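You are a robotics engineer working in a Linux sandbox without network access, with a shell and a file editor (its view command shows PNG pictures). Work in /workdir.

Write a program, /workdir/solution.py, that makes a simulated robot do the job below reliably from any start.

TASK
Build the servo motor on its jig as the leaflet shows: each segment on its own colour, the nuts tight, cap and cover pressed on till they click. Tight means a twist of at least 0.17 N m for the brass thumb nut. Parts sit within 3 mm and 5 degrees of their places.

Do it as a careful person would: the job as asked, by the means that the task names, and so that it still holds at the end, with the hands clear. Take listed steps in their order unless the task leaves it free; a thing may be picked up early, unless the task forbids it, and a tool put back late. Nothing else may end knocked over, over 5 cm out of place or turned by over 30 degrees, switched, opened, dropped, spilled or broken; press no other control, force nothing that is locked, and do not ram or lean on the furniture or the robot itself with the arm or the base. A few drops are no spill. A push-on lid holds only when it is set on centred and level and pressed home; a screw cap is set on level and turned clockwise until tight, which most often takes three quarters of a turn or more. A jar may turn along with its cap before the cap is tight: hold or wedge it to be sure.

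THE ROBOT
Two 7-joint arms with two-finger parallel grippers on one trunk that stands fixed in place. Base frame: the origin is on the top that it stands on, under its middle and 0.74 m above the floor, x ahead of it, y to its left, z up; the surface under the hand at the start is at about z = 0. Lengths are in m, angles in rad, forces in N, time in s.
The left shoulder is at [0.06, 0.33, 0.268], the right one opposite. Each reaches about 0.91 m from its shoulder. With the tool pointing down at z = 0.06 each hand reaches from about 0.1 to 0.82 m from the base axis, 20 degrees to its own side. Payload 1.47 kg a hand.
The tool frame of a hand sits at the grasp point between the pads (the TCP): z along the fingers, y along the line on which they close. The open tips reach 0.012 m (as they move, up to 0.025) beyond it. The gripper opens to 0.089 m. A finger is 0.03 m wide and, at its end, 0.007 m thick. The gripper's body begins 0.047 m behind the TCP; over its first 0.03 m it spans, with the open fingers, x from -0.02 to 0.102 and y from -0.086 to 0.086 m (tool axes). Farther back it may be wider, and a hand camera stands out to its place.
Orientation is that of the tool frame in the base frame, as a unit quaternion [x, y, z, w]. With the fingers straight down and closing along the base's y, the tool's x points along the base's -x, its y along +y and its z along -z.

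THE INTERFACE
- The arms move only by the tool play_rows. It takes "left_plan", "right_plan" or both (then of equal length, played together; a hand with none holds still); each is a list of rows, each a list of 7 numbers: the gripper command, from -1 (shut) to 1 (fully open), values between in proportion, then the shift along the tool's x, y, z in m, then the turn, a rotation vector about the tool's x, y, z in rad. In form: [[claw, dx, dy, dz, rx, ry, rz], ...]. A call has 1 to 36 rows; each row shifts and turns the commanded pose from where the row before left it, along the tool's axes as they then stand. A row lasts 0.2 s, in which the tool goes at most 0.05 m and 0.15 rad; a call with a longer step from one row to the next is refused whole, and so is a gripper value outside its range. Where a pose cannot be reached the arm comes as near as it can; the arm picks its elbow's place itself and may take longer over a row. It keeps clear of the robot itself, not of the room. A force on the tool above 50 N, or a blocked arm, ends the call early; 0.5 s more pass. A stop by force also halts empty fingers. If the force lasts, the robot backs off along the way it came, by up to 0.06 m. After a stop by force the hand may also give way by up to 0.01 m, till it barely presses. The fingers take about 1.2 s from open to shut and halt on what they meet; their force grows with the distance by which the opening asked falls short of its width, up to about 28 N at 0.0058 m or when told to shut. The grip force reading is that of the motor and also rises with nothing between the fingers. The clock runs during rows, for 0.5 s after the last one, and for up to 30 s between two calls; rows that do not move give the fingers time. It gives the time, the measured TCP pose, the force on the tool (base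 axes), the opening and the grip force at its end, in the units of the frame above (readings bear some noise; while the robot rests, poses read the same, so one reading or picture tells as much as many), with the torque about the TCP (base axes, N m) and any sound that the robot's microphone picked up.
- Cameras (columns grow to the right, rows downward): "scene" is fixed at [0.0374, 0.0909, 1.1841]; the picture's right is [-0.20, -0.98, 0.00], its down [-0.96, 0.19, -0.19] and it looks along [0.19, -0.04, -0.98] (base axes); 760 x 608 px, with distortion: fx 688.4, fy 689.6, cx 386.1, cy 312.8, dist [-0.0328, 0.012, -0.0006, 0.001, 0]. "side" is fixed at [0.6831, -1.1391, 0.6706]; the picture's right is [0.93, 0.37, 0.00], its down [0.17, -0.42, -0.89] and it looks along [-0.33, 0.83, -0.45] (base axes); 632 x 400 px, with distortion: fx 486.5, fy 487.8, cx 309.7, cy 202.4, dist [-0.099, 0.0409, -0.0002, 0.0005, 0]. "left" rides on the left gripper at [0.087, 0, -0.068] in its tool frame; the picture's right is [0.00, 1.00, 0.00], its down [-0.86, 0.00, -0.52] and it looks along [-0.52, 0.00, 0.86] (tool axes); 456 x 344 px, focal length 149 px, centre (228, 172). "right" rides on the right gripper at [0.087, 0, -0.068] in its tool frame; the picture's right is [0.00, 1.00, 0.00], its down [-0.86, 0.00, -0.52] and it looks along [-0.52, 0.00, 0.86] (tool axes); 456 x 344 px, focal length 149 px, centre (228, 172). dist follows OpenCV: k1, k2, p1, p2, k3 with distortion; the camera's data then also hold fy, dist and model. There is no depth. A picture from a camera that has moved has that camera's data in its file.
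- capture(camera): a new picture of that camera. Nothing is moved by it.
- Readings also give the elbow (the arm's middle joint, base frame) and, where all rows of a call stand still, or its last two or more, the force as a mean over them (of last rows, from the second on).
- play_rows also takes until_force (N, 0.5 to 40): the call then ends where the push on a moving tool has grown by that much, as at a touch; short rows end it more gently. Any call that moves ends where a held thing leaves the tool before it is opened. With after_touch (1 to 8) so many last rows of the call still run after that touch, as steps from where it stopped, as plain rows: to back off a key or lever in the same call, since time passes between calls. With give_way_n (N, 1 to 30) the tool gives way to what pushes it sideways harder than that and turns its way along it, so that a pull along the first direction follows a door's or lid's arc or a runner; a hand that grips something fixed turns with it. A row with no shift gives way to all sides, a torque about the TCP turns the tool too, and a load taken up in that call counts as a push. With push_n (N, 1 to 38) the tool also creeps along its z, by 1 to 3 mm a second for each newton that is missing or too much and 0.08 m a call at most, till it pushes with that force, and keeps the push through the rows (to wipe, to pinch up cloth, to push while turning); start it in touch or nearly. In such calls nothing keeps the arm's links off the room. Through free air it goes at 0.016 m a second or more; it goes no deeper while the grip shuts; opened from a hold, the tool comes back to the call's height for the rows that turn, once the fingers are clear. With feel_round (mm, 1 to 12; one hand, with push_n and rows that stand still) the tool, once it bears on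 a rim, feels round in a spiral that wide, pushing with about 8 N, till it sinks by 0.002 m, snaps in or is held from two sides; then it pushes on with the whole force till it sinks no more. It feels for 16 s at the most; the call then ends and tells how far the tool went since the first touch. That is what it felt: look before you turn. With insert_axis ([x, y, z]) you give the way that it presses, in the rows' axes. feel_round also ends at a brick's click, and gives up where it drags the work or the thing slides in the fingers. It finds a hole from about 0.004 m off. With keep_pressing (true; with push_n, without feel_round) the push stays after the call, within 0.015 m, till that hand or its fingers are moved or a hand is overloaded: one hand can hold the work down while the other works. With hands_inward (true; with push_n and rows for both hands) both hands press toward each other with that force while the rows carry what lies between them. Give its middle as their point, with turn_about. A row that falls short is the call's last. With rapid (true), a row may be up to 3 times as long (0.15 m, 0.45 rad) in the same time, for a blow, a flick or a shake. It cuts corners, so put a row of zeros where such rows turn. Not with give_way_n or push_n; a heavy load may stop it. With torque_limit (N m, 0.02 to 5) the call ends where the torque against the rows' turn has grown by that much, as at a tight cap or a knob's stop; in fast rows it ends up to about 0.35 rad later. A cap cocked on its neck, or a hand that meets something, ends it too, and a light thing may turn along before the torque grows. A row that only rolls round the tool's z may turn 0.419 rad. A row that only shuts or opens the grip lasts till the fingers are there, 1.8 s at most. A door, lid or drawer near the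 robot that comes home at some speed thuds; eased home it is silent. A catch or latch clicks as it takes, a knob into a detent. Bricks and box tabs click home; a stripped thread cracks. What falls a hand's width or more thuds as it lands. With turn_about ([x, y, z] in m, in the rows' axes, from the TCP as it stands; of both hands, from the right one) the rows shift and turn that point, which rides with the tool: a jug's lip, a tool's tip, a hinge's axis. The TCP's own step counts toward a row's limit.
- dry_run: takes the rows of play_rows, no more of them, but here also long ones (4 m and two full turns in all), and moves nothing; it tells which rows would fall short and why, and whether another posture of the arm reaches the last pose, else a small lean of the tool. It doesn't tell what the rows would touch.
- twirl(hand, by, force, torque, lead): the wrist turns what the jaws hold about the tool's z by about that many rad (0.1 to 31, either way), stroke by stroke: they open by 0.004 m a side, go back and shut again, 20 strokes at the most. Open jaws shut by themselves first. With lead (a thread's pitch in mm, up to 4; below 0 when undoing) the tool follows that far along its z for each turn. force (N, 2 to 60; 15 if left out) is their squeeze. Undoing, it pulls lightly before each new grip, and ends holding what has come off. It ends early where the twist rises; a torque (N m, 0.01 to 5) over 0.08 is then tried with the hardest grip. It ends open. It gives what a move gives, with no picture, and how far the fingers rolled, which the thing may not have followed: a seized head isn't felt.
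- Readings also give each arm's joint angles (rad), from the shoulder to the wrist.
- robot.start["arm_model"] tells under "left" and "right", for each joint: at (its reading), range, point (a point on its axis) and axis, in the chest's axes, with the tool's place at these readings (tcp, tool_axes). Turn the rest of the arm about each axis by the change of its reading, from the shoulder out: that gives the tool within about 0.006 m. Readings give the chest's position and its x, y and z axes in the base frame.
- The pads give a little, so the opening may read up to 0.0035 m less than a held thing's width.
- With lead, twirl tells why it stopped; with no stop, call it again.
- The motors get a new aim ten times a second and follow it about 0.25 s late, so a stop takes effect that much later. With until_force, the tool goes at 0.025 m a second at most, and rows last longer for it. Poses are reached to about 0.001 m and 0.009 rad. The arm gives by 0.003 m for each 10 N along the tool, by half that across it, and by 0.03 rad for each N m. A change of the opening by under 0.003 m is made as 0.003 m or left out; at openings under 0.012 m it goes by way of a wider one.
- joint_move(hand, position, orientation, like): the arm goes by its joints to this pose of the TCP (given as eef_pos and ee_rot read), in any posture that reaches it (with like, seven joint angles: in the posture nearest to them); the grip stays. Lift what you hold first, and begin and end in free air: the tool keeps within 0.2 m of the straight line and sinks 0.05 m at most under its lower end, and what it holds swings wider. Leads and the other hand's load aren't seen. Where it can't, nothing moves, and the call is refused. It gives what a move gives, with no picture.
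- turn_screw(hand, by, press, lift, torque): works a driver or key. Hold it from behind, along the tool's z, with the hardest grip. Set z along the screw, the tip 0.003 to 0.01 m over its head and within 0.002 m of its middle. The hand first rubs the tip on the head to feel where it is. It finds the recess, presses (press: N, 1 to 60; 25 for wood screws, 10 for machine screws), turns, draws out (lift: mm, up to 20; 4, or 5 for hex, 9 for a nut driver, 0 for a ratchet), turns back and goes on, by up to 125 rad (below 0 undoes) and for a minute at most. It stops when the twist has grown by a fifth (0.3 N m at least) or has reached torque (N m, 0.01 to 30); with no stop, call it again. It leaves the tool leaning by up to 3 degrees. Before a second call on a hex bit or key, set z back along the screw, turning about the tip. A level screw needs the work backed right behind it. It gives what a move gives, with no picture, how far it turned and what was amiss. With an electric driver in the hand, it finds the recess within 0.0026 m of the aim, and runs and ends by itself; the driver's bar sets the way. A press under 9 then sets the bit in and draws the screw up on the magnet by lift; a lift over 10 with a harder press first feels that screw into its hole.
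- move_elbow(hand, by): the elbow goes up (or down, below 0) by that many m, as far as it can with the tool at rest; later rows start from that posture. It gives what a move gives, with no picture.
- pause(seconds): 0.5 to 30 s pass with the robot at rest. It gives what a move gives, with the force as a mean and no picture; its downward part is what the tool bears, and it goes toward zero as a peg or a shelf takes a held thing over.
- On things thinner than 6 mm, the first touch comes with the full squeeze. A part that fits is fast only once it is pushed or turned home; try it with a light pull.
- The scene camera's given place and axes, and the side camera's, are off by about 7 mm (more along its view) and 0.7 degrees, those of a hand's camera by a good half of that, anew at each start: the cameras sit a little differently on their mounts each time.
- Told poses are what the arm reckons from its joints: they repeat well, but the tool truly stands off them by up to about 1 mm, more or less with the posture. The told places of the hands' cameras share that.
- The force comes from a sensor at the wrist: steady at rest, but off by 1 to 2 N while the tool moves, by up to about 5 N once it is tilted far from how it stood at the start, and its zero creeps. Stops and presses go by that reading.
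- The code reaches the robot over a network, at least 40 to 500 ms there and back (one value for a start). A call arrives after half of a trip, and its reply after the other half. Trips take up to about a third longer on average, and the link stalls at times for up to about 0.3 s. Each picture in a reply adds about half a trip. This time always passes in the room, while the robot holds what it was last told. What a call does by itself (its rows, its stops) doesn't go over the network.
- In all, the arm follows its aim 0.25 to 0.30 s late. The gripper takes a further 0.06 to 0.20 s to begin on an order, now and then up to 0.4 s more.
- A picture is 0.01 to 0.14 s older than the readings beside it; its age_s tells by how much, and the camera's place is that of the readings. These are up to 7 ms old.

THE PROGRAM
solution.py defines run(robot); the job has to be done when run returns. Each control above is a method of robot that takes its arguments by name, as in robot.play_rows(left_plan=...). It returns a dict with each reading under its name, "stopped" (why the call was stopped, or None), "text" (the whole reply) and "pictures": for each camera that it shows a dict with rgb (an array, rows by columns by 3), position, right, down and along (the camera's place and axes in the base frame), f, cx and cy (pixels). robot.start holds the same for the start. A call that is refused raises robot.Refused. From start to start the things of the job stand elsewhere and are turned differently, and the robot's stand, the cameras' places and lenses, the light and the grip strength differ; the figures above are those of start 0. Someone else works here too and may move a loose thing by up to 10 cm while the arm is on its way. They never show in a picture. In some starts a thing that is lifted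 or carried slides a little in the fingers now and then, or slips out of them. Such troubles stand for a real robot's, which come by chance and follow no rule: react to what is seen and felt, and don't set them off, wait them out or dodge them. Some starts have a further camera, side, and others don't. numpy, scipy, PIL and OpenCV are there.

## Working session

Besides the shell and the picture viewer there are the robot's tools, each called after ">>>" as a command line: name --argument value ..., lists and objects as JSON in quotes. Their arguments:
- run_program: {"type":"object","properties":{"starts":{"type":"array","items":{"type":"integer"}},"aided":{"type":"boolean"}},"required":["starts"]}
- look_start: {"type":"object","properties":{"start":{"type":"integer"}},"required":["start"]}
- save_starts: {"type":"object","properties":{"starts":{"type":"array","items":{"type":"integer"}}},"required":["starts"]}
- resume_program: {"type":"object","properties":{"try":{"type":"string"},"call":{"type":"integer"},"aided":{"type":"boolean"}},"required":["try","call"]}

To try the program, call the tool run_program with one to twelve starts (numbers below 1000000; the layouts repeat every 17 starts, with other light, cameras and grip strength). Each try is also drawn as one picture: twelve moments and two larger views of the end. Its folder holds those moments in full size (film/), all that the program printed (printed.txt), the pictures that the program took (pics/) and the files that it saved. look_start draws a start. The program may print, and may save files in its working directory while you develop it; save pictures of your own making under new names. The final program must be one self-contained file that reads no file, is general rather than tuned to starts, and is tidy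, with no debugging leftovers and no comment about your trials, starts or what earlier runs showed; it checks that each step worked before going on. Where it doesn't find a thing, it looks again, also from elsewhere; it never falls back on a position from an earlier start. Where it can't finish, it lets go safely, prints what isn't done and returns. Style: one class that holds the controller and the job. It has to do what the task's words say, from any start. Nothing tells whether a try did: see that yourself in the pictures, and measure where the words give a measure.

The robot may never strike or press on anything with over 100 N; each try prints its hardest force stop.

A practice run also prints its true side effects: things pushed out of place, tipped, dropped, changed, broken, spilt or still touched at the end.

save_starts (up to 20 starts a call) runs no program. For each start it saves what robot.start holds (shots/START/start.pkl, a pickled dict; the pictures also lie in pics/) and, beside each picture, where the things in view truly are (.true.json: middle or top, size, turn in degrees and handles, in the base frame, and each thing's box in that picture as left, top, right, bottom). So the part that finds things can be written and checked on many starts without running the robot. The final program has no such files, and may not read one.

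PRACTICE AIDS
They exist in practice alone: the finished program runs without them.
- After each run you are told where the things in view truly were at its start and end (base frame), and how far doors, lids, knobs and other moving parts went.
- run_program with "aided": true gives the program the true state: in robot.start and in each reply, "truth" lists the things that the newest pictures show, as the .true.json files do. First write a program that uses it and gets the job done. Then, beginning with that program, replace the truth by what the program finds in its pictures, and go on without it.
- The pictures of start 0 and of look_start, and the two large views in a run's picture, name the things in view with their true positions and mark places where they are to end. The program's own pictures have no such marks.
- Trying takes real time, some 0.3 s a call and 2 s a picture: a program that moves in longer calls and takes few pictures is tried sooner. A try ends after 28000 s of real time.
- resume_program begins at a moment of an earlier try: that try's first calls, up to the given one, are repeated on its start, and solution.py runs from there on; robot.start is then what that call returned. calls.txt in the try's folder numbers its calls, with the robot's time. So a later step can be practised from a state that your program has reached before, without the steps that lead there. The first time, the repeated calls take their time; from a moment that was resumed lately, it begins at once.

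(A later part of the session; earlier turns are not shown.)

```bash
cd /workdir && sed -n 215,410p src/f_job.py; cat tools/build.py; cat tools/wrapper.py
```

```text
            touched = touched or self.lower(hand, position[2] - beyond, *((4, 1.8 * MM) if job.probes is None else (2.5, 1.2 * MM)))
            if job.kind == 'shield' and 1.5 * MM < self.foot_height() - job.release < 7 * MM:
                self.lower(hand, position[2] - beyond, 7, 1.2 * MM)
            foot = self.foot_height()
            if job.kind == 'nut' and foot < job.release - 3 * MM:
                raise RuntimeError('the nut does not catch its thread')
            if foot < job.release + 1.5 * MM:
                return touched and job.release == job.foot
            print('caught', job.kind, round(foot / MM, 1))
            if foot < level - 2 * MM:
                level, centre, tries = foot, seat, 0
                if job.kind.endswith('segment') and self.hemmed_in(hand, seat[2]):
                    return False
            if foot > job.entry + 3 * MM or tries == (2 if job.probes is None else len(job.probes)):
                break
            if job.probes is None:
                self.follow(hand, [self.aims[hand]] * 3, push_n=6, feel_round=4, insert_axis=np.round(-UP @ axes, 3).tolist())
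                if norm(self.pose(hand)[0][:2] - position[:2]) > 4.5 * MM:
                    raise RuntimeError(f'the {job.kind} slid off its place')
            else:
                seat = centre + turn(UP * centre[2]) @ job.probes[tries]
                self.rise(hand, self.height(hand) + 2.5 * MM)
                self.glide(hand, *hold_pose(hold, seat, self.aims[hand][0][2] - hold.position[2]), pace=1.5 * MM, until_force=3)
            touched, tries = False, tries + 1
        if foot < min(job.release + 6 * MM, job.entry - 3 * MM):
            return False
        raise RuntimeError(f'the {job.kind} does not go into its place')

    def hemmed_in(self, hand, yaw):
        """Whether something keeps the held part from moving in this direction, as the wall of its pocket does."""
        here = self.aims[hand][0]
        self.glide(hand, here + UP * MM)
        blocked = self.glide(hand, here + UP * MM + 5 * MM * heading3(yaw), pace=0.8 * MM, until_force=3.5)
        self.glide(hand, here + UP * MM, pace=2 * MM)
        return bool(blocked)

    def press(self, hand, forces):
        """Pushes down harder and harder; tells whether something clicked home."""
        for force in forces:
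            if not self.clicked:
                self.lower(hand, self.height(hand) - 4 * MM - force * 0.4 * MM, force, pace=1.3 * MM)
        return self.clicked

    def easiest(self, job, holds, foot, without):
        """Of these ways to have the fingers on a fitted part, the best: its hand, the hold, and the tool's position and axes."""
        def cost(hand, hold, position, axes):
            change = 0.2 * norm(turn_between(self.pose(hand)[1], axes)) + (hand != self.active)
            return hold.cost + change + self.awkwardness(hand, position, axes, hold.width, blocks)

        blocks = self.obstacles(without)
        return min(((hand, hold, *hold_pose(hold, self.seat_pose(hand, job, yaw), foot)) for hand in SIDES for hold in holds for yaw in job.yaws),
                   key=lambda option: cost(*option))

    def check(self, job, part):
        """Feels for the top of a part that should be in its place, and presses it home where it needs that."""
        self.clear_hands()
        hand, touch, position, axes = self.easiest(job, job.touches, job.foot, part)
        self.set_opening(hand, touch.width)
        if not self.come_down(hand, position + UP * 5 * MM, axes, spare=job.entry - job.foot):
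            self.lower(hand, position[2] - 4 * MM)
        above = self.height(hand) - position[2]
        print('felt', job.kind, round(above / MM, 1))
        if job.clicks and -2 * MM < above < 4 * MM:
            self.press(hand, (15, 28, 40))
            print('pressed', self.clicked, round((self.height(hand) - position[2]) / MM, 1))
        elif 1.5 * MM < above < job.release - job.foot + 4 * MM:
            self.lower(hand, position[2] - 8 * MM, 12, MM)
            self.rise(hand, self.height(hand) + 5 * MM)
            self.lower(hand, position[2] - 4 * MM)
            above = self.height(hand) - position[2]
            print('pressed', round(above / MM, 1))
        if not self.clicked if job.clicks else abs(above) > 2 * MM:
            self.built, part.foot, part.lost = others(self.built, part), job.foot + above, bool(above < -2 * MM)
            part.fallen = True
            self.loose.append(part)
            raise RuntimeError(f'the {job.kind} is not in its place')

    def fit(self, job):
        """One try at one step."""
        seat = self.seat_pose(self.active, job, job.yaws[0])
        part = next((part for part in self.loose if part.kind == job.kind and part.lost and part.foot > job.foot - 2 * MM
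                     and norm(part.pose[:2] - seat[:2]) < 12 * MM), None)
        if part:
            self.loose, home = others(self.loose, part), False
            part.model, part.pose, part.foot, part.lost = SHAPES[job.kind], seat, job.foot, False
            self.built.append(part)
        else:
            seat = self.fetch(job)
            hand, part = self.held.hand, self.held.part
            home = self.insert(job, seat)
            if job.clicks:
                home = self.press(hand, (10, 20))
            self.let_go(self.built, seat, job.foot)
        part.job = job
        if job.kind == 'nut':
            self.spin(part, 31, 0.07, job.release)
        if not home:
            self.check(job, part)

    def spin(self, nut, angle, torque, foot):
        """Turns a nut clockwise by so much, or until it takes this twist; gives how far it turned if it did, else None."""
        hand, _, position, axes = self.easiest(nut.job, [grip(34, 6.5)], foot, nut)
        if norm((self.pose(self.active)[0] - position) * (1, 1, 0.4)) < 2 * MM:
            hand = self.active
        else:
            self.rise(self.active)
            self.set_opening(hand, 34 * MM)
            self.come_down(hand, position, axes)
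        turned = 0
        while angle - turned > 0.5:
            stopped = self.note(hand, self.robot.twirl(hand=hand, by=angle - turned, torque=torque, lead=1.0))
            self.opening[hand] = self.width(hand)
            turned += abs(self.now['fingers rolled'])
            if 'twist' in stopped or 'too hard' in stopped:
                return turned
            if 'nothing' in stopped or self.now['fingers rolled'] == 0:
                break
        return None

    def tighten(self):
        """Runs the nuts down onto the shield, then tightens them in turn until none of them gives any more."""
        nuts = [part for part in self.built if part.kind == 'nut']
        for nut in nuts:
            self.spin(nut, 25, 0.07, 106 * MM)
        for _ in range(4):
            turns = [self.spin(nut, 12, 0.22, 105 * MM) for nut in nuts]
            if None not in turns and max(turns) < 1:
                break
        if None in turns:
            raise RuntimeError('a nut does not come tight')
        self.tight = True

    # ------------------------------------------------------------ the job

    def segment_step(self, pocket, filled):
        grips = segment_grips((pocket - 1) % 6 in filled, (pocket + 1) % 6 in filled, 1 if pocket % 2 else -1)
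        touches = [grip(0, 51, yaw, at=(3, 0)) for yaw in (np.pi / 2, -np.pi / 2)]
        return step(self.colours[pocket] + ' segment', grips, touches, 28, 34, 32 * heading(POCKETS[pocket]), POCKETS[pocket:pocket + 1],
                    probes=PROBES)

    def segment_steps(self):
        """The segments in turn round the jig, ending at the pocket whose segment is easiest to hold aslant."""
        def cost(pocket):
            job = self.segment_step(pocket, range(6))
            way = self.plan(self.candidates(job.kind), job)
            return way.cost if way else np.inf

        last = min(range(6), key=cost)
        order = [(last + 1 + k) % 6 for k in range(6)]
        return [self.segment_step(pocket, order[:k]) for k, pocket in enumerate(order)]

    def do(self, action, *arguments, tries=12):
        """Tries a step until it has worked, shunning the poses at which something went wrong."""
        self.mishaps, self.misses, self.target = [], [], None
        for attempt in range(tries, 0, -1):
            try:
                self.clear_hands()
                return action(*arguments)
            except (RuntimeError, self.robot.Refused) as trouble:
                print(trouble)
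                self.mishaps += [self.target] * bool(self.target)
                self.target = None
                if attempt == 1:
                    raise

    def build(self):
        """The whole job in the leaflet's order."""
        self.do(self.get_bearings)
        self.do(self.fit, FIRST_BEARING)
        for job in self.do(self.segment_steps) + UP_TO_NUTS:
            self.do(self.fit, job)
        self.do(self.tighten, tries=3)
        for job in AFTER_NUTS:
            self.do(self.fit, job)

    def run(self):
        try:
            self.build()
        except (RuntimeError, self.robot.Refused):
            missing = [kind for kind, model in SHAPES.items() if kind != 'stand' and sum(part.kind == kind for part in self.built) < model.count]
            print('Not done:', ', '.join(missing + ['tightening the nuts'] * (not self.tight)))
        try:
            self.do(lambda: self.active and self.park(self.active))
        except (RuntimeError, self.robot.Refused):
            print('The hand could not be moved clear.')


def run(robot):
    ServoBuilder(robot).run()
import glob
s=''.join(open(f).read() for f in sorted(glob.glob('/workdir/src/[a-z]_*.py')))
open('/workdir/job.py','w').write(s); print(len(s.split('\n')),'lines')
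import re
open('/workdir/final.py','w').write(''.join(l for l in open('/workdir/job.py') if not re.match(r"\s+print\('(caught|felt|pressed)'",l)))
import sys; sys.path.insert(0,'/workdir/tools'); import dev
def run(robot): dev.main(robot)
```

```bash
cd /workdir && cp -r src src_v6 && cat /tmp/b4.py; ls -la /tmp/b4*; cat tools/bench.py; cat /tmp/b2.py; cat /tmp/l2.py; cat tools/un.py; cat tools/dev.py; nproc
```

```text
import sys; sys.path[:0]=['/workdir/tools']
from bench import *
res=[]
ds=[d.split('/')[-1] for d in sorted(glob.glob('/workdir/runs/04[78]_*')+glob.glob('/workdir/runs/05[12]_*'))][int(sys.argv[1])::2]
for d in ds:
    try:
        if d.startswith('052'): b=un.ubuilder(d); views=b.used; parts=b.loose
        else:
            b,views=rep.builder(d); parts=pickle.load(open(sorted(glob.glob(f'/workdir/runs/{d}/state_*.pkl'))[0],'rb'))['loose']
    except Exception as e: continue
    free=b.off_fixtures()
    for kind,model in SHAPES.items():
        for s,p in sightings(views,model,free,4+2*model.count,False):
            th=Record(kind=kind,model=model,pose=p,foot=0)
            real=any(q.kind==kind and norm(q.pose[:2]-p[:2])<.008 for q in parts)
            on=[q.kind for q in parts if overlap(th,q)]
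            res.append((d,kind,real,on,s,settle(views,model,p[:2],True)[1],p,float(b.room[tuple(cell_of(p))][0])))
pickle.dump(res,open(f'/tmp/b4_{sys.argv[1]}.pkl','wb'))
-rw-r--r-- 1 agent agent 986 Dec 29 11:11 /tmp/b4.py
-rw-r--r-- 1 agent agent   0 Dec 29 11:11 /tmp/b4_0.out
-rw-r--r-- 1 agent agent   0 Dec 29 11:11 /tmp/b4_1.out
"""all recorded searches for lost parts, with truth"""
import sys,re,glob,pickle,os; sys.path[:0]=['/workdir','/workdir/tools']
os.chdir("/tmp"); import rep,un,dev,job; del job.print
from job import *
np.set_printoptions(precision=2,suppress=True,linewidth=200)
def fix(ps):
    for p in ps:
        p.model=SHAPES[p.kind] if abs(p.model.top-SHAPES[p.kind].top)<1e-6 and len(p.model.outline)==len(SHAPES[p.kind].outline) else SHAPES[p.kind].lying
        p.snags=0
    return ps
def cases():
    for f in sorted(glob.glob('/workdir/runs/04[78]*/log.txt')+glob.glob('/workdir/runs/05[15-9]*/log.txt')+glob.glob('/workdir/runs/06*/log.txt')):
        d=f.split('/')[-2]; n=0; step=None; seen=set()
        for l in open(f):
            if l[0].isdigit(): n=int(l.split()[0])
            m=re.match(r'## ==== STEP (.*) call (\d+)',l)
            if m: step=m[1],int(m[2])
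            m=re.match(r'## stock (\d+) ',l)
            if m and step and os.path.exists(f'/workdir/runs/{d}/state_{step[1]:04d}.pkl'):
                fs=[x for x in rep.looks(d) if int(x.split('/')[-1][:4])<=n][-int(m[1]):]
                kind=step[0]; T={}
                for x in fs:
                    for t in rep.meta(x)['truth']:
                        if dev.kind(t['name'])==kind: T[tuple(t['centre'])]=t
                key=(kind,len(fs)>5,tuple(sorted(T)))
                if key in seen: continue
                seen.add(key); yield d,n,kind,fs,step[1],list(T.values())
def setup(d,call):
    st=pickle.load(open(f'/workdir/runs/{d}/state_{call:04d}.pkl','rb'))
    b=ServoBuilder(Record(start=pickle.load(open(f"/workdir/shots/{int(d.split('start')[1])%17}/start.pkl",'rb')),Refused=KeyError))
    b.jig,b.mounts,b.loose,b.built=st['jig'],st['mounts'],fix(st['loose']),fix(st['built']); b.map_room(np.load(f'/workdir/runs/{d}/heights.npy').astype('f4')); return b
def everything():
    for d,n,kind,fs,call,T in cases():
        b=setup(d,call); views=[rep.load(f,b.mounts) for f in fs]
        T=[t for t in T if not any(p.kind==kind and norm(p.pose[:2]-t['centre'][:2])<.006 and abs(p.foot-t['foot_top_z'][0])<.004 for p in b.built)]
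        yield f'{d[:3]}_{d[9:]}_{n}',b,kind,views,[(dev.tpose(t)[:2],t['foot_top_z'][0],t['tilt']) for t in T]
    for d,kind,sets in (('052_start5113','yellow segment',[(288,298,(.45,-.042),0,90),(393,448,(.45,-.042),0,90)]),
        ('052_start5106','yellow segment',[(318,328,(.34,-.09),.028,25),(398,409,(.345,-.12),.012,70),(432,444,(.345,-.157),0,80),(512,524,(.346,-.169),0,90),(547,558,(.346,-.169),0,90),(564,614,(.346,-.169),0,90)]),
        ('052_start5111','nut',[(613,672,(.174,-.33),0,0)])):
        b=un.ubuilder(d); jobs=[FIRST_BEARING]+[b.segment_step(k,[]) for k in range(6)]+UP_TO_NUTS[:7]*(kind=='nut')
        for j in jobs:
            pose=b.seat_pose('left',j,j.yaws[0]); p=next(p for p in b.loose if p.kind==j.kind); b.loose=others(b.loose,p)
            if j.kind==kind!='nut' and (pose[1]-b.jig['left'][1]>0)==('5113' in d): continue
            p.pose,p.foot,p.job=pose,j.foot,j; b.built.append(p)
        b.loose=[p for p in b.loose if p.kind!=kind]; b.used=None
        for a,c,xy,z,t in sets: yield f'{d[9:]}_{a}',b,kind,un.V(b,d,a,c),[(np.array(xy),z,t)]
import pickle,numpy as np
A=pickle.load(open('/tmp/b1.pkl','rb'))
def ramp(x,a,b): return np.clip((x-a)/(b-a),0,1)
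DARK=('spacer','cover','bearing','rotor','shield','pulley')
def score(c,kind,clut,bias,iso,room,ledge=.7):
    w,c0,c1,col,out=c['per'].T
    s=(c1 if clut or c['foot'] else c0)*col
    if iso and kind not in DARK: s=s*np.clip(1-iso*out,0,1)
    w=w*(bias+s)
    return (w*s).sum()/w.sum()*(ledge if c['foot'] else 1)*(ramp(c['room'],0,room) if room and not c['foot'] else 1)
if __name__=='__main__':
  for name,kind,n,T,out in A:
    row=[]
    for v in ((0,.25,0,0),(1,.25,1.5,.012),(1,1,1.5,.012)):
        sc=[score(c,kind,*v) for c in out]
        r=max([s for s,c in zip(sc,out) if c['right']],default=0); k=max([s for s,c in zip(sc,out) if c['close'] and not c['right']],default=0); g=max([s for s,c in zip(sc,out) if not c['close']],default=0)
        row.append(f'{r:.2f} {k:.2f} {g:.2f}')
    print(f'{name:14s}{kind[:8]:9s}{n:3d}',' | '.join(row),[(round(t[1]*1000),t[2]) for t in T])
import sys; sys.path[:0]=['/workdir/tools']
from bench import *
C=pickle.load(open('/tmp/lying.pkl','rb'))
V=[(rep.load(x),k,xy,yaw) for x,k,xy,yaw in C]
V+=[(un.uload(un.pics('052_start5113',302,302)[0]),'yellow segment',np.array([.45,-.042]),77),(un.uload(un.pics('052_start5106',524,524)[0]),'yellow segment',np.array([.346,-.169]),153)]
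def mk(colour,w,z,zend,variant):
    side=np.array([(-25.5,-17),(-17.5,-17),(-17.5,-w),(17.5,-w),(17.5,-17),(25.5,-17)])
    ends=around(box(20.5,22.5,-9,9,14,5),(0,np.pi))
    outline=polygon(np.vstack([side,-side]),z,4)
    rims=None
    if variant:
        end=box(18,25.5,-17,17,9,2.5); end=end[end[:,3]>-.5]
        end[:,2]=np.where(end[:,3]>.5,np.interp(abs(end[:,1]),(.009,.017),(zend*MM,.009)),.009)
        rims=around(end,(0,np.pi))
        if variant==2: outline=np.vstack([rims[::2],outline[abs(outline[:,1])>.0175]])
    return shape(outline,[(colour,ends),('solid',box(-10,10,-8,8,17,5))],[(0,0,25.5,20,0,18)],period=np.pi,middle=9,rims=rims)
for args in ((20,11,0,0),(19,9,16,1),(18,9,16,1),(19,9,16,2),(18,9,16,2),(18,9,14,2)):
    R=[]
    for v,k,xy,yaw in V:
        m=mk(k.split()[0],*args); p,s=settle([v],m,xy,True)
        n,ag=fit_edges([v],m.rims,p,(3*MM,3*MM,10*DEG),(4,3,2,1.5),swell=.5)
        R.append((s,ag,norm(p[:2]-xy)*1000,norm(n[:2]-xy)*1000,abs(wrap(2*(p[2]-yaw*DEG-np.pi/2))/2/DEG),abs(wrap(2*(n[2]-yaw*DEG-np.pi/2))/2/DEG)))
    R=np.array(R); R[:,4:]=np.minimum(R[:,4:],90-R[:,4:]); print(args,'median',np.median(R,0),'min',R.min(0)[:2],'max',R.max(0)[2:])
"""sheet of an unaided run's own pictures round a point: un.py RUN x y z r first last [size] [maxheight]"""
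import sys; sys.path[:0]=['/workdir','/workdir/tools']
from job import *
import glob,json
def uload(f,mount=np.zeros(6)):
    j=json.load(open(f[:-3]+'json')); j['rgb']=cv2.imread(f)[:,:,::-1]; return make_view(j,mount)
def pics(d,a=1,b=99999): return [f for f in sorted(glob.glob(f'/workdir/runs/{d}/pics/*.png'),key=lambda f:int(f.split('/')[-1].split('_')[0])) if a<=int(f.split('/')[-1].split('_')[0])<=b]
def ucrop(f,xyz,r,size=200):
    v=uload(f); px=project(v,np.array([xyz]))[0]; h=min(250,int(r*v.f/max(.03,(np.array(xyz)-v.position)@v.axes[2]))+1)
    im=cv2.copyMakeBorder(cv2.imread(f),400,400,400,400,0); x,y=(np.clip(px,-100,[550,440])+400).astype(int)
    im=cv2.resize(im[y-h:y+h,x-h:x+h],(size,size),interpolation=cv2.INTER_CUBIC); cv2.putText(im,f.split('/')[-1][:-4],(2,12),0,.4,(255,255,0),1); return im
def sheet(ims,cols,out='/workdir/v/a.png'):
    ims=ims+[0*ims[0]]*(-len(ims)%cols); cv2.imwrite(out,np.vstack([np.hstack(ims[i:i+cols]) for i in range(0,len(ims),cols)]))
if __name__=='__main__':
    d=sys.argv[1]; x,y,z,r=map(float,sys.argv[2:6]); a,b=map(int,sys.argv[6:8]); size=int(sys.argv[8]) if len(sys.argv)>8 else 200; mh=float(sys.argv[9]) if len(sys.argv)>9 else 9
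    fs=[f for f in pics(d,a,b) if np.linalg.norm(np.array(json.load(open(f[:-3]+'json'))['position'])-(x,y,z))<mh]
    sheet([ucrop(f,(x,y,z),r,size) for f in fs],max(1,1280//size)); print(len(fs))
import pickle,time
np.set_printoptions(precision=1,suppress=True,linewidth=200)
def hand_of(f): return f.split('_')[-1][:-4]
def ubuilder(d,cls=ServoBuilder):
    """state after get_bearings, redone on a run's own pictures"""
    fs=pics(d); n=int(d.split('start')[1])%17
    b=cls(Record(start=pickle.load(open(f'/workdir/shots/{n}/start.pkl','rb')),Refused=KeyError))
    q=list(fs); b.used=[]
    def nxt(): f=q.pop(0); v=uload(f,b.mounts[hand_of(f)]); b.used.append(v); return v
    def vr(hand,xy,st,back=0):
        out=[]
        while len(out)<5 and hand_of(q[0])==hand and norm(np.array(json.load(open(q[0][:-3]+'json'))['position'][:2])-xy)<.16: out.append(nxt())
        return out
    b.move=lambda *a:True; b.park=lambda h:0; b.survey=lambda:[nxt() for _ in range(16)]; b.views_round=vr
    b.get_bearings(); return b
def V(b,d,a,c=None): return [uload(f,b.mounts[hand_of(f)]) for f in pics(d,a,c or a)]
def show(ps): return [(p.kind+'L'*(p.model is not SHAPES[p.kind]),*(p.pose[:2]*1000).round().astype(int).tolist(),round(p.foot*1000),round(p.score,2)) for p in ps]
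def fits(view,kind,xy,foot=0):
    views=seen_from([view],foot); out=[]
    for model in attitudes(kind,True):
        pose,score=settle(views,model,np.array(xy),cluttered=True)
        n,ag=fit_edges(views,model.rims,pose,(3*MM,3*MM,10*DEG*bool(model.period)),(4,3,2,1.5),swell=0.5)
        out.append(('L' if model is not SHAPES[kind] else 'S',round(score,2),round(float(match(views,model,n[None,:3])[0]),2),round(ag,2),(n[:3]*[1000,1000,1/DEG]).round().tolist()))
    return out
def overlay(view,model,pose,foot=0,size=250,r=.045,mk=None):
    v=seen_from([view],foot)[0]; c=np.r_[pose[:2],model.top/2]; px=project(v,c[None])[0]; h=r*v.f/((c-v.position)@v.axes[2]); s=size/2/h
    M=np.array([[s,0,size/2-s*px[0]],[0,s,size/2-s*px[1]]])
    src=np.clip(v.raw[:,:,::-1],0,255).astype('u1') if mk is None else np.dstack([mask(v,m) for m in mk])
    im=cv2.warpAffine(src,M,(size,size),flags=cv2.INTER_CUBIC)
    for pts,col in [(silhouette(v,placed(model.outline,pose),model.middle),(255,0,255))]+[(placed(p,pose),(255,255,0)) for _,p in model.marks]:
        for q in project(v,pts): cv2.circle(im,tuple((M@np.r_[q,1]).round().astype(int).tolist()),1,col,-1)
    return im
"""dev wrapper: logs calls and (aided) truth comparisons"""
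import sys,time,json,pickle,traceback,re
sys.path[:0]=['/workdir','/workdir/tools']
import numpy as np, cv2, shutil
shutil.copy('/workdir/job.py','job_used.py')
import job
from job import *
np.set_printoptions(precision=1,suppress=True,linewidth=220)
LIMIT=5200; T0=time.time(); LOG=open('log.txt','w',buffering=1); OUT=[]
def log(*a): print(*a,file=LOG)
def say(*a): log('##',*a); OUT.append(' '.join(map(str,a)))
job.print=say
NAME={'bearing':'bearing','yellow':'yellow segment','green':'green segment','red stator':'red segment','bus ring':'ring','housing':'housing','rotor':'rotor','shield':'shield','seal':'seal','spacer':'spacer','pulley':'pulley','nut':'nut','cover':'cover','cap':'cap'}
def kind(n): return next((v for k,v in NAME.items() if k in n),n)
def tpose(t):
    k=kind(t['name']); c=np.array(t['centre'][:2]); y=t['yaw']*DEG
    if k=='shield': y+=np.pi/2; c=c-0.0087*heading(y)
    if k=='cover': y+=np.pi/2
    return np.r_[c,y]
class Proxy:
    def __init__(s,r): s.r=r; s.start=r.start; s.Refused=r.Refused; s.n=0; s.truth=[]
    def __getattr__(s,name):
        f=getattr(s.r,name)
        def g(**k):
            s.n+=1
            if time.time()-T0>LIMIT: raise TimeoutError('dev limit')
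            try: o=f(**k)
            except s.r.Refused as e: log(s.n,name,'REFUSED',e,{a:np.round(b,3).tolist() if a!='hand' else b for a,b in k.items() if 'plan' not in a}); raise
            if name=='capture':
                t=o.get('truth',[]); s.truth=t['things'] if isinstance(t,dict) else t; s.pic=o['pictures']; log(s.n,'capture',k['camera']); return o
            if name=='dry_run': log(s.n,name,o['text']); return o
            h=k.get('hand') or ('left' if 'left_plan' in k else 'right')
            R=Rotation.from_quat(o[h+'_ee_rot']).as_matrix()
            ex=[l for l in o['text'].split('\n') if not l.startswith(('left_','right_','chest','t:','stops so','stopped','left joints','right joints','head pan'))]
            log(s.n,f"t={o['t']:.0f}",name[:5],h[0],np.array(o[h+'_eef_pos'])*1000,f"y={yaw_of(R)/DEG:.0f} w={o[h+'_grip_width']*1000:.1f} F={o[h+'_wrist_force']}",
                {a:b for a,b in k.items() if a in('until_force','push_n','feel_round','by','torque')} or '',np.round(o[h+'_joint angles'],1).tolist() if name=='joint_move' else '',f'[{time.time()-T0:.0f}]',re.sub(r'; the commanded.*|stopped in | \((left|right) hand\)','',o['stopped'] or '').replace('the force on the tool changed by as much as was asked','TOUCH'),*ex)
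            return o
        return g
class Dev(ServoBuilder):
    peek=True; n=0
    def true(s,k,near,hand=None,name=None):
        if hand:
            p=s.robot.capture(camera=hand)['pictures'][hand]
            if name: s.save(p,name,hand)
        c=[t for t in s.robot.truth if kind(t['name'])==k and (k!='nut' or name=='slip' or norm(np.array(t['centre'][:2])-near[:2])<.03)]
        return min(c,key=lambda t:norm(np.array(t['centre'][:len(near)])-near)) if c else None
    def save(s,p,name,hand):
        name=f'{s.robot.n:04d}_{name}'.replace(' ','_'); cv2.imwrite(name+'.png',p['rgb'][:,:,::-1])
        P,R=s.pose(hand); j={k:(x.tolist() if hasattr(x,'tolist') else x) for k,x in p.items() if k!='rgb'}|dict(tcp=P.tolist(),axes=R.tolist(),mount=s.mounts[hand].tolist(),hand=hand,truth=s.robot.truth,width=s.width(hand),jig=s.jig[hand].tolist() if hand in s.jig else None)
        if s.held: j|=dict(kind=s.held.part.kind,gp=s.held.grip.position.tolist(),ga=s.held.grip.axes.tolist())
        json.dump(j,open(name+'.json','w'))
    def look(s,hand):
        v=super().look(hand); s.save(s.robot.pic[hand],'look',hand); s.lastlook=s.robot.n; return v
    def get_bearings(s):
        super().get_bearings()
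        log('## jig',{h:(j*[1000,1000,1/DEG]) for h,j in s.jig.items()},{h:m*1000 for h,m in s.mounts.items()},s.colours,len(s.loose),'parts')
    def inspect(s,hand,part,yaw):
        p0=part.pose.copy()
        try: super().inspect(hand,part,yaw)
        finally:
            t=s.true(part.kind,part.pose[:2]); ly=part.model is not SHAPES[part.kind]
            if part.fallen or ly: log('## fallen',part.kind,'call',s.lastlook,'lying' if ly else 'inverted' if part.inverted else 'upright',part.pose*[1000,1000,1/DEG],'foot',round(part.foot*1000),'LOST'*bool(part.lost),'true',t and (np.array(t['centre'])*1000,t['tilt'],t['yaw']))
            elif t: log('## inspect',part.kind,hand,'shift',(part.pose-p0)[:2]*1000,'err',(part.pose-tpose(t))[:2]*1000,round(wrap(part.pose[2]-tpose(t)[2])/DEG,1) if SHAPES[part.kind].period else '',t['tilt'])
    def take_stock(s,views,region,least):
        lost={p.kind for p in s.loose if p.lost}; t=time.time(); super().take_stock(views,region,least)
        if lost: log('## stock',len(views),[(p.kind,'L'*(p.model is not SHAPES[p.kind]),(p.pose[:2]*1000).round().tolist(),round(p.foot*1000),round(p.score,2),'LOST'*bool(p.lost)) for p in s.loose if p.kind in lost],round(time.time()-t))
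    def drag(s,way):
        say('drag',way.part.kind,way.hand,round(way.cost,1)); log('##   from',way.part.pose[:2]*1000,'to',way.seat[:2]*1000); super().drag(way)
    def hemmed_in(s,hand,yaw):
        r=super().hemmed_in(hand,yaw); log('## hemmed',r); return r
    def tip(s,way):
        log('## tip',way.part.kind,way.hand,round(way.cost,1),s.now[way.hand+'_joint angles']); super().tip(way); log('   joints',s.now[way.hand+'_joint angles'])
    def inhand(s,tag):
        h=s.held.hand; P,R=s.pose(h); k=s.held.part.kind; g=s.held.grip
        c=P+R@((np.array([0,0,SHAPES[k].top/2])-g.position)@g.axes)
        t=s.true(k,c,h,tag+'_'+k)
        if t and s.held.part.model is SHAPES[k] and abs(g.axes[2,2])>.85:
            e=(np.r_[tpose(t)[:2],t['centre'][2]]-c)@R*1000; log('##',tag,k,'inhand err',e,'tilt',t['tilt'])
            if norm(e)>2.2 or t['tilt']>2: OUT.append(f"[{tag} {k} {e} tilt {t['tilt']}]")
    def take(s,way):
        log('## take',way.part.kind,way.hand,'cost',round(way.cost,1),'gripcost',round(way.grip.cost,1),'seat',way.seat*[1000,1000,1/DEG])
        super().take(way)
        s.t_take=s.now['t']
        if s.peek and not way.part.fallen: s.inhand('grasp')
    def come_down(s,hand,position,axes,*a,**k):
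        r=super().come_down(hand,position,axes,*a,**k)
        if s.peek and s.held and position[2]-s.held.grip.position[2]>.03: s.inhand('over')
        return r
    def note(s,hand,reply,aim=None):
        held=s.held
        try: return super().note(hand,reply,aim)
        except RuntimeError:
            P=s.pose(hand)[0]; say(f"SLIP {held.part.kind} after {s.now['t']-getattr(s,'t_take',0):.0f}s foot {(P[2]-held.grip.position[2])*1000:.0f} d_jig {norm(P[:2]-s.jig[hand][:2])*1000:.0f}")
            if s.peek:
                t=s.true(held.part.kind,P[:2],hand,'slip')
                if t: say('->',(np.array(t['centre'])-np.r_[P[:2],0])*1000,'tilt',t['tilt'])
            raise
    def put_down(s,seat):
        OUT.append(f'[put down {s.held.part.kind}]'); super().put_down(seat)
    def fit(s,j):
        log('## ==== STEP',j.kind,'call',s.robot.n); 
        try: pickle.dump({k:v for k,v in s.__dict__.items() if k not in('robot','room','now') and not callable(v)},open(f'state_{s.robot.n:04d}.pkl','wb'))
        except Exception as e: log('nopickle',e)
        super().fit(j)
        if s.peek:
            p=s.built[-1]; t=s.true(p.kind,np.r_[p.pose[:2],p.foot],s.active,'done_'+p.kind)
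            if t:
                e=(tpose(t)-p.pose)[:2]*1000; dz=(t['foot_top_z'][0]-j.foot)*1000; log('## done',j.kind,e,'dz',round(dz),'tilt',t['tilt'])
                if norm(e)>2.5 or abs(dz)>1.5 or t['tilt']>2: OUT.append(f"[done {j.kind} {e} dz {dz:.0f} tilt {t['tilt']}]")
    def map_room(s,heights):
        super().map_room(heights); np.save('heights.npy',heights.astype('f2'))
def main(robot,body=lambda b:b.run(),peek=True):
    t=time.time(); b=Dev(Proxy(robot)); b.peek=peek and 'truth' in robot.start
    try: body(b)
    except Exception: log(traceback.format_exc()); OUT.append('EXC '+traceback.format_exc()[-260:])
    OUT[:]=[o for o in OUT if not o.startswith(('caught','felt')) and 'slipped out' not in o]
    print(' | '.join(OUT)[-700:]); print('built',len(b.built),'calls',b.robot.n,'sim',b.now['t'],'real',round(time.time()-t))
def restore(b,d,n):
    st=pickle.load(open(f'/workdir/runs/{d}/state_{n:04d}.pkl','rb')); b.__dict__.update(st); b.map_room(np.load(f'/workdir/runs/{d}/heights.npy').astype('f4')); b.robot.n=n

def job_for(b,kind):
    if kind.endswith('segment'): return b.segment_step(b.colours.index(kind.split()[0]),[])
    return next(j for j in [FIRST_BEARING]+UP_TO_NUTS+AFTER_NUTS if j.kind==kind)
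def cycle(b,j,tips=9):
    """the program's own loop, stopped when the part is ready for the jig or after so many tips"""
    for _ in range(9):
        way=b.checked_way(j)
        if norm(way.seat[:2]-b.seat_pose(way.hand,j,0)[:2])<MM: return way
        if not way.grip.width: b.drag(way); continue
        b.take(way)
        if way.grip.then: b.tip(way); tips-=1
        b.put_down(way.seat); b.rise(way.hand)
        if not tips: return way

def flip(b,kind):
    """really turns a part upside down by two tips"""
    j=job_for(b,kind); p=b.best_way([q for q in b.loose if q.kind==kind and not q.fallen],j).part
    p.fallen=p.inverted=True; p.seen_by=None; old=job.shows_underside; job.shows_underside=lambda v,q:q.model is SHAPES[q.kind]; keep=[q for q in b.loose if q.kind==kind and q is not p]
    for q in keep: q.fallen=False
    try:
        b.do(cycle,b,j,1); job.shows_underside=old; p=next(q for q in b.loose if q.kind==kind and q.fallen)
        def ins(hand,part,yaw):
            Dev.inspect(b,hand,part,yaw)
            if kind=='nut' and part.model is not SHAPES[kind]: part.pose[2]+=np.pi
        b.inspect=ins; b.do(cycle,b,j,1)
    finally: job.shows_underside=old; b.__dict__.pop('inspect',None)
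    return j
2
```

```bash
cd /workdir && cat /tmp/b1.py; ps aux | grep b4 | head; cat tools/ed.py; cat tools/tr.sh tools/ex.sh
```

```text
import sys; sys.path.insert(0,'/workdir/tools')
from bench import *
import job,time
allc=[]
for name,b,kind,views,T in everything():
    t0=time.time()
    centre=np.mean([v.position[:2] for v in views],0); reg=np.linalg.norm(GRID-centre,axis=2)<(.25 if len(views)<6 else 9)
    om=cv2.dilate((b.room[...,0]>0).astype('u1'),np.ones((9,9)))>0
    T=[t for t in T if reg[tuple(cell_of(t[0]))]]
    out=[]
    for foot,cells in [(0,b.off_fixtures()&om),*b.ledges().items()]:
        for model in attitudes(kind,True):
            vs=seen_from(views,foot); poses=[p for c in ((True,) if foot else (True,False)) for s,p in sightings(vs,model,cells&reg,8,c)]
            for p in poses:
                th=Record(kind=kind,model=model,pose=p,foot=foot)
                if any(overlap(th,q) for q in b.built if q.kind==kind) or any(overlap(th,q) for q in b.loose if q.kind!=kind): continue
                per=[]
                outline=placed(model.outline,p[None])
                for v in vs:
                    dist=norm(v.position-np.r_[p[:2],0]); w=sample(v.weight,project(v,outline[0])).mean()/dist**2
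                    if w<.05: continue
                    e=silhouette(v,outline,model.middle); st=np.dstack([e[...,3:],0*e[...,:1]])*max(2*MM,1.4*dist/v.f)
                    o,i=project(v,e[...,:3]+st),project(v,e[...,:3]-st); o2=project(v,e[...,:3]+2.5*st)
                    c0=colour_at(v,'mat',o)-colour_at(v,'mat',i)
                    ch=np.linalg.norm(np.log((sample(v.rgb,o)+25)/(sample(v.rgb,i)+25)),axis=-1)
                    c1=np.maximum(c0,.7*ramp(ch,.2,.7)*colour_at(v,'solid',i))
                    cols=[colour_at(v,c,project(v,placed(pts,p[None]))).mean() for c,pts in model.marks]
                    per.append((w,np.clip(c0,0,1).mean(),np.clip(c1,0,1).mean(),np.prod(cols)**(1/len(cols)),colour_at(v,model.marks[0][0],o2).mean()))
                if not per: continue
                near=[t for t in T if norm(t[0]-p[:2])<.012+.3*model.girth]
                right=any(abs(t[1]-foot)<.009 and (45<t[2]<135)==(model is not SHAPES[kind]) and norm(t[0]-p[:2])<.009 for t in near)
                close=any(norm(t[0]-p[:2])<.045 for t in T)
                out.append(dict(pose=p,foot=foot,lying=model is not SHAPES[kind],per=np.array(per),right=right,close=close,room=float(b.room[tuple(cell_of(p))][0])))
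    allc.append((name,kind,len(views),T,out)); print(name,kind,len(out),round(time.time()-t0),end='; ',flush=True)
pickle.dump(allc,open('/tmp/b1.pkl','wb'))
agent    14245  0.0  0.0   4320  2664 ?        S    11:13   0:00 grep b4
def sub(name, *pairs):
    import glob
    path=glob.glob(f'/workdir/src/{name}_*.py')[0]; s=open(path).read()
    for a,b in zip(pairs[::2],pairs[1::2]):
        if isinstance(a,tuple):
            assert s.count(a[0])==1,(path,s.count(a[0]),a[0][:80]); i=s.index(a[0]); j=s.index(a[1],i) if a[1] else len(s); s=s[:i]+b+s[j:]
        else:
            assert s.count(a)==1,(path,s.count(a),a[:80]); s=s.replace(a,b)
    open(path,'w').write(s)
#!/bin/sh
# troubles of a run
grep -a -n '^##' runs/$1/log.txt | grep -av 'inspect\|inhand\|## done\|slipped out' | sed 's/  */ /g; s/array//g; s/## //; s/gripcost/g/' | cut -c1-${W:-170}
#!/bin/sh
# ex.sh RUN PATTERN BEFORE AFTER [nth]
n=$(grep -a -n "$2" runs/$1/log.txt | sed -n "${5:-1}p" | cut -d: -f1); sed -n "$((n-$3)),$((n+$4))p" runs/$1/log.txt | sed 's/play_ //; s/  */ /g; s/{.until_force.: /u/; s/\[[0-9]*\]//' | cut -c1-${W:-170}
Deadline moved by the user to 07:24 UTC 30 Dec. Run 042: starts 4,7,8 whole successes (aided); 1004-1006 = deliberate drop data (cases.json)
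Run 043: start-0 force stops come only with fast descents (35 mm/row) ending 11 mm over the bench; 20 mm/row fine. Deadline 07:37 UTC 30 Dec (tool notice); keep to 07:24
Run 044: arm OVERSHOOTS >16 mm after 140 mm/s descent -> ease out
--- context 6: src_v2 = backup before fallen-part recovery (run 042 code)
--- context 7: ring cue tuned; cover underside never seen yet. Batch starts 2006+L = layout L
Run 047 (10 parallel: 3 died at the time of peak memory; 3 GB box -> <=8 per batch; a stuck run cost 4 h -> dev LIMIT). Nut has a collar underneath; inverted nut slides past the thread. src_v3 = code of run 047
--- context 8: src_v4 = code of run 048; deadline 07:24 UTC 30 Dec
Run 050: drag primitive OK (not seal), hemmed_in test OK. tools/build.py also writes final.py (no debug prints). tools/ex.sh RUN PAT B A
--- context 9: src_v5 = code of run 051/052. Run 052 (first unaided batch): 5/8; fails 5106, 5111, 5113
```

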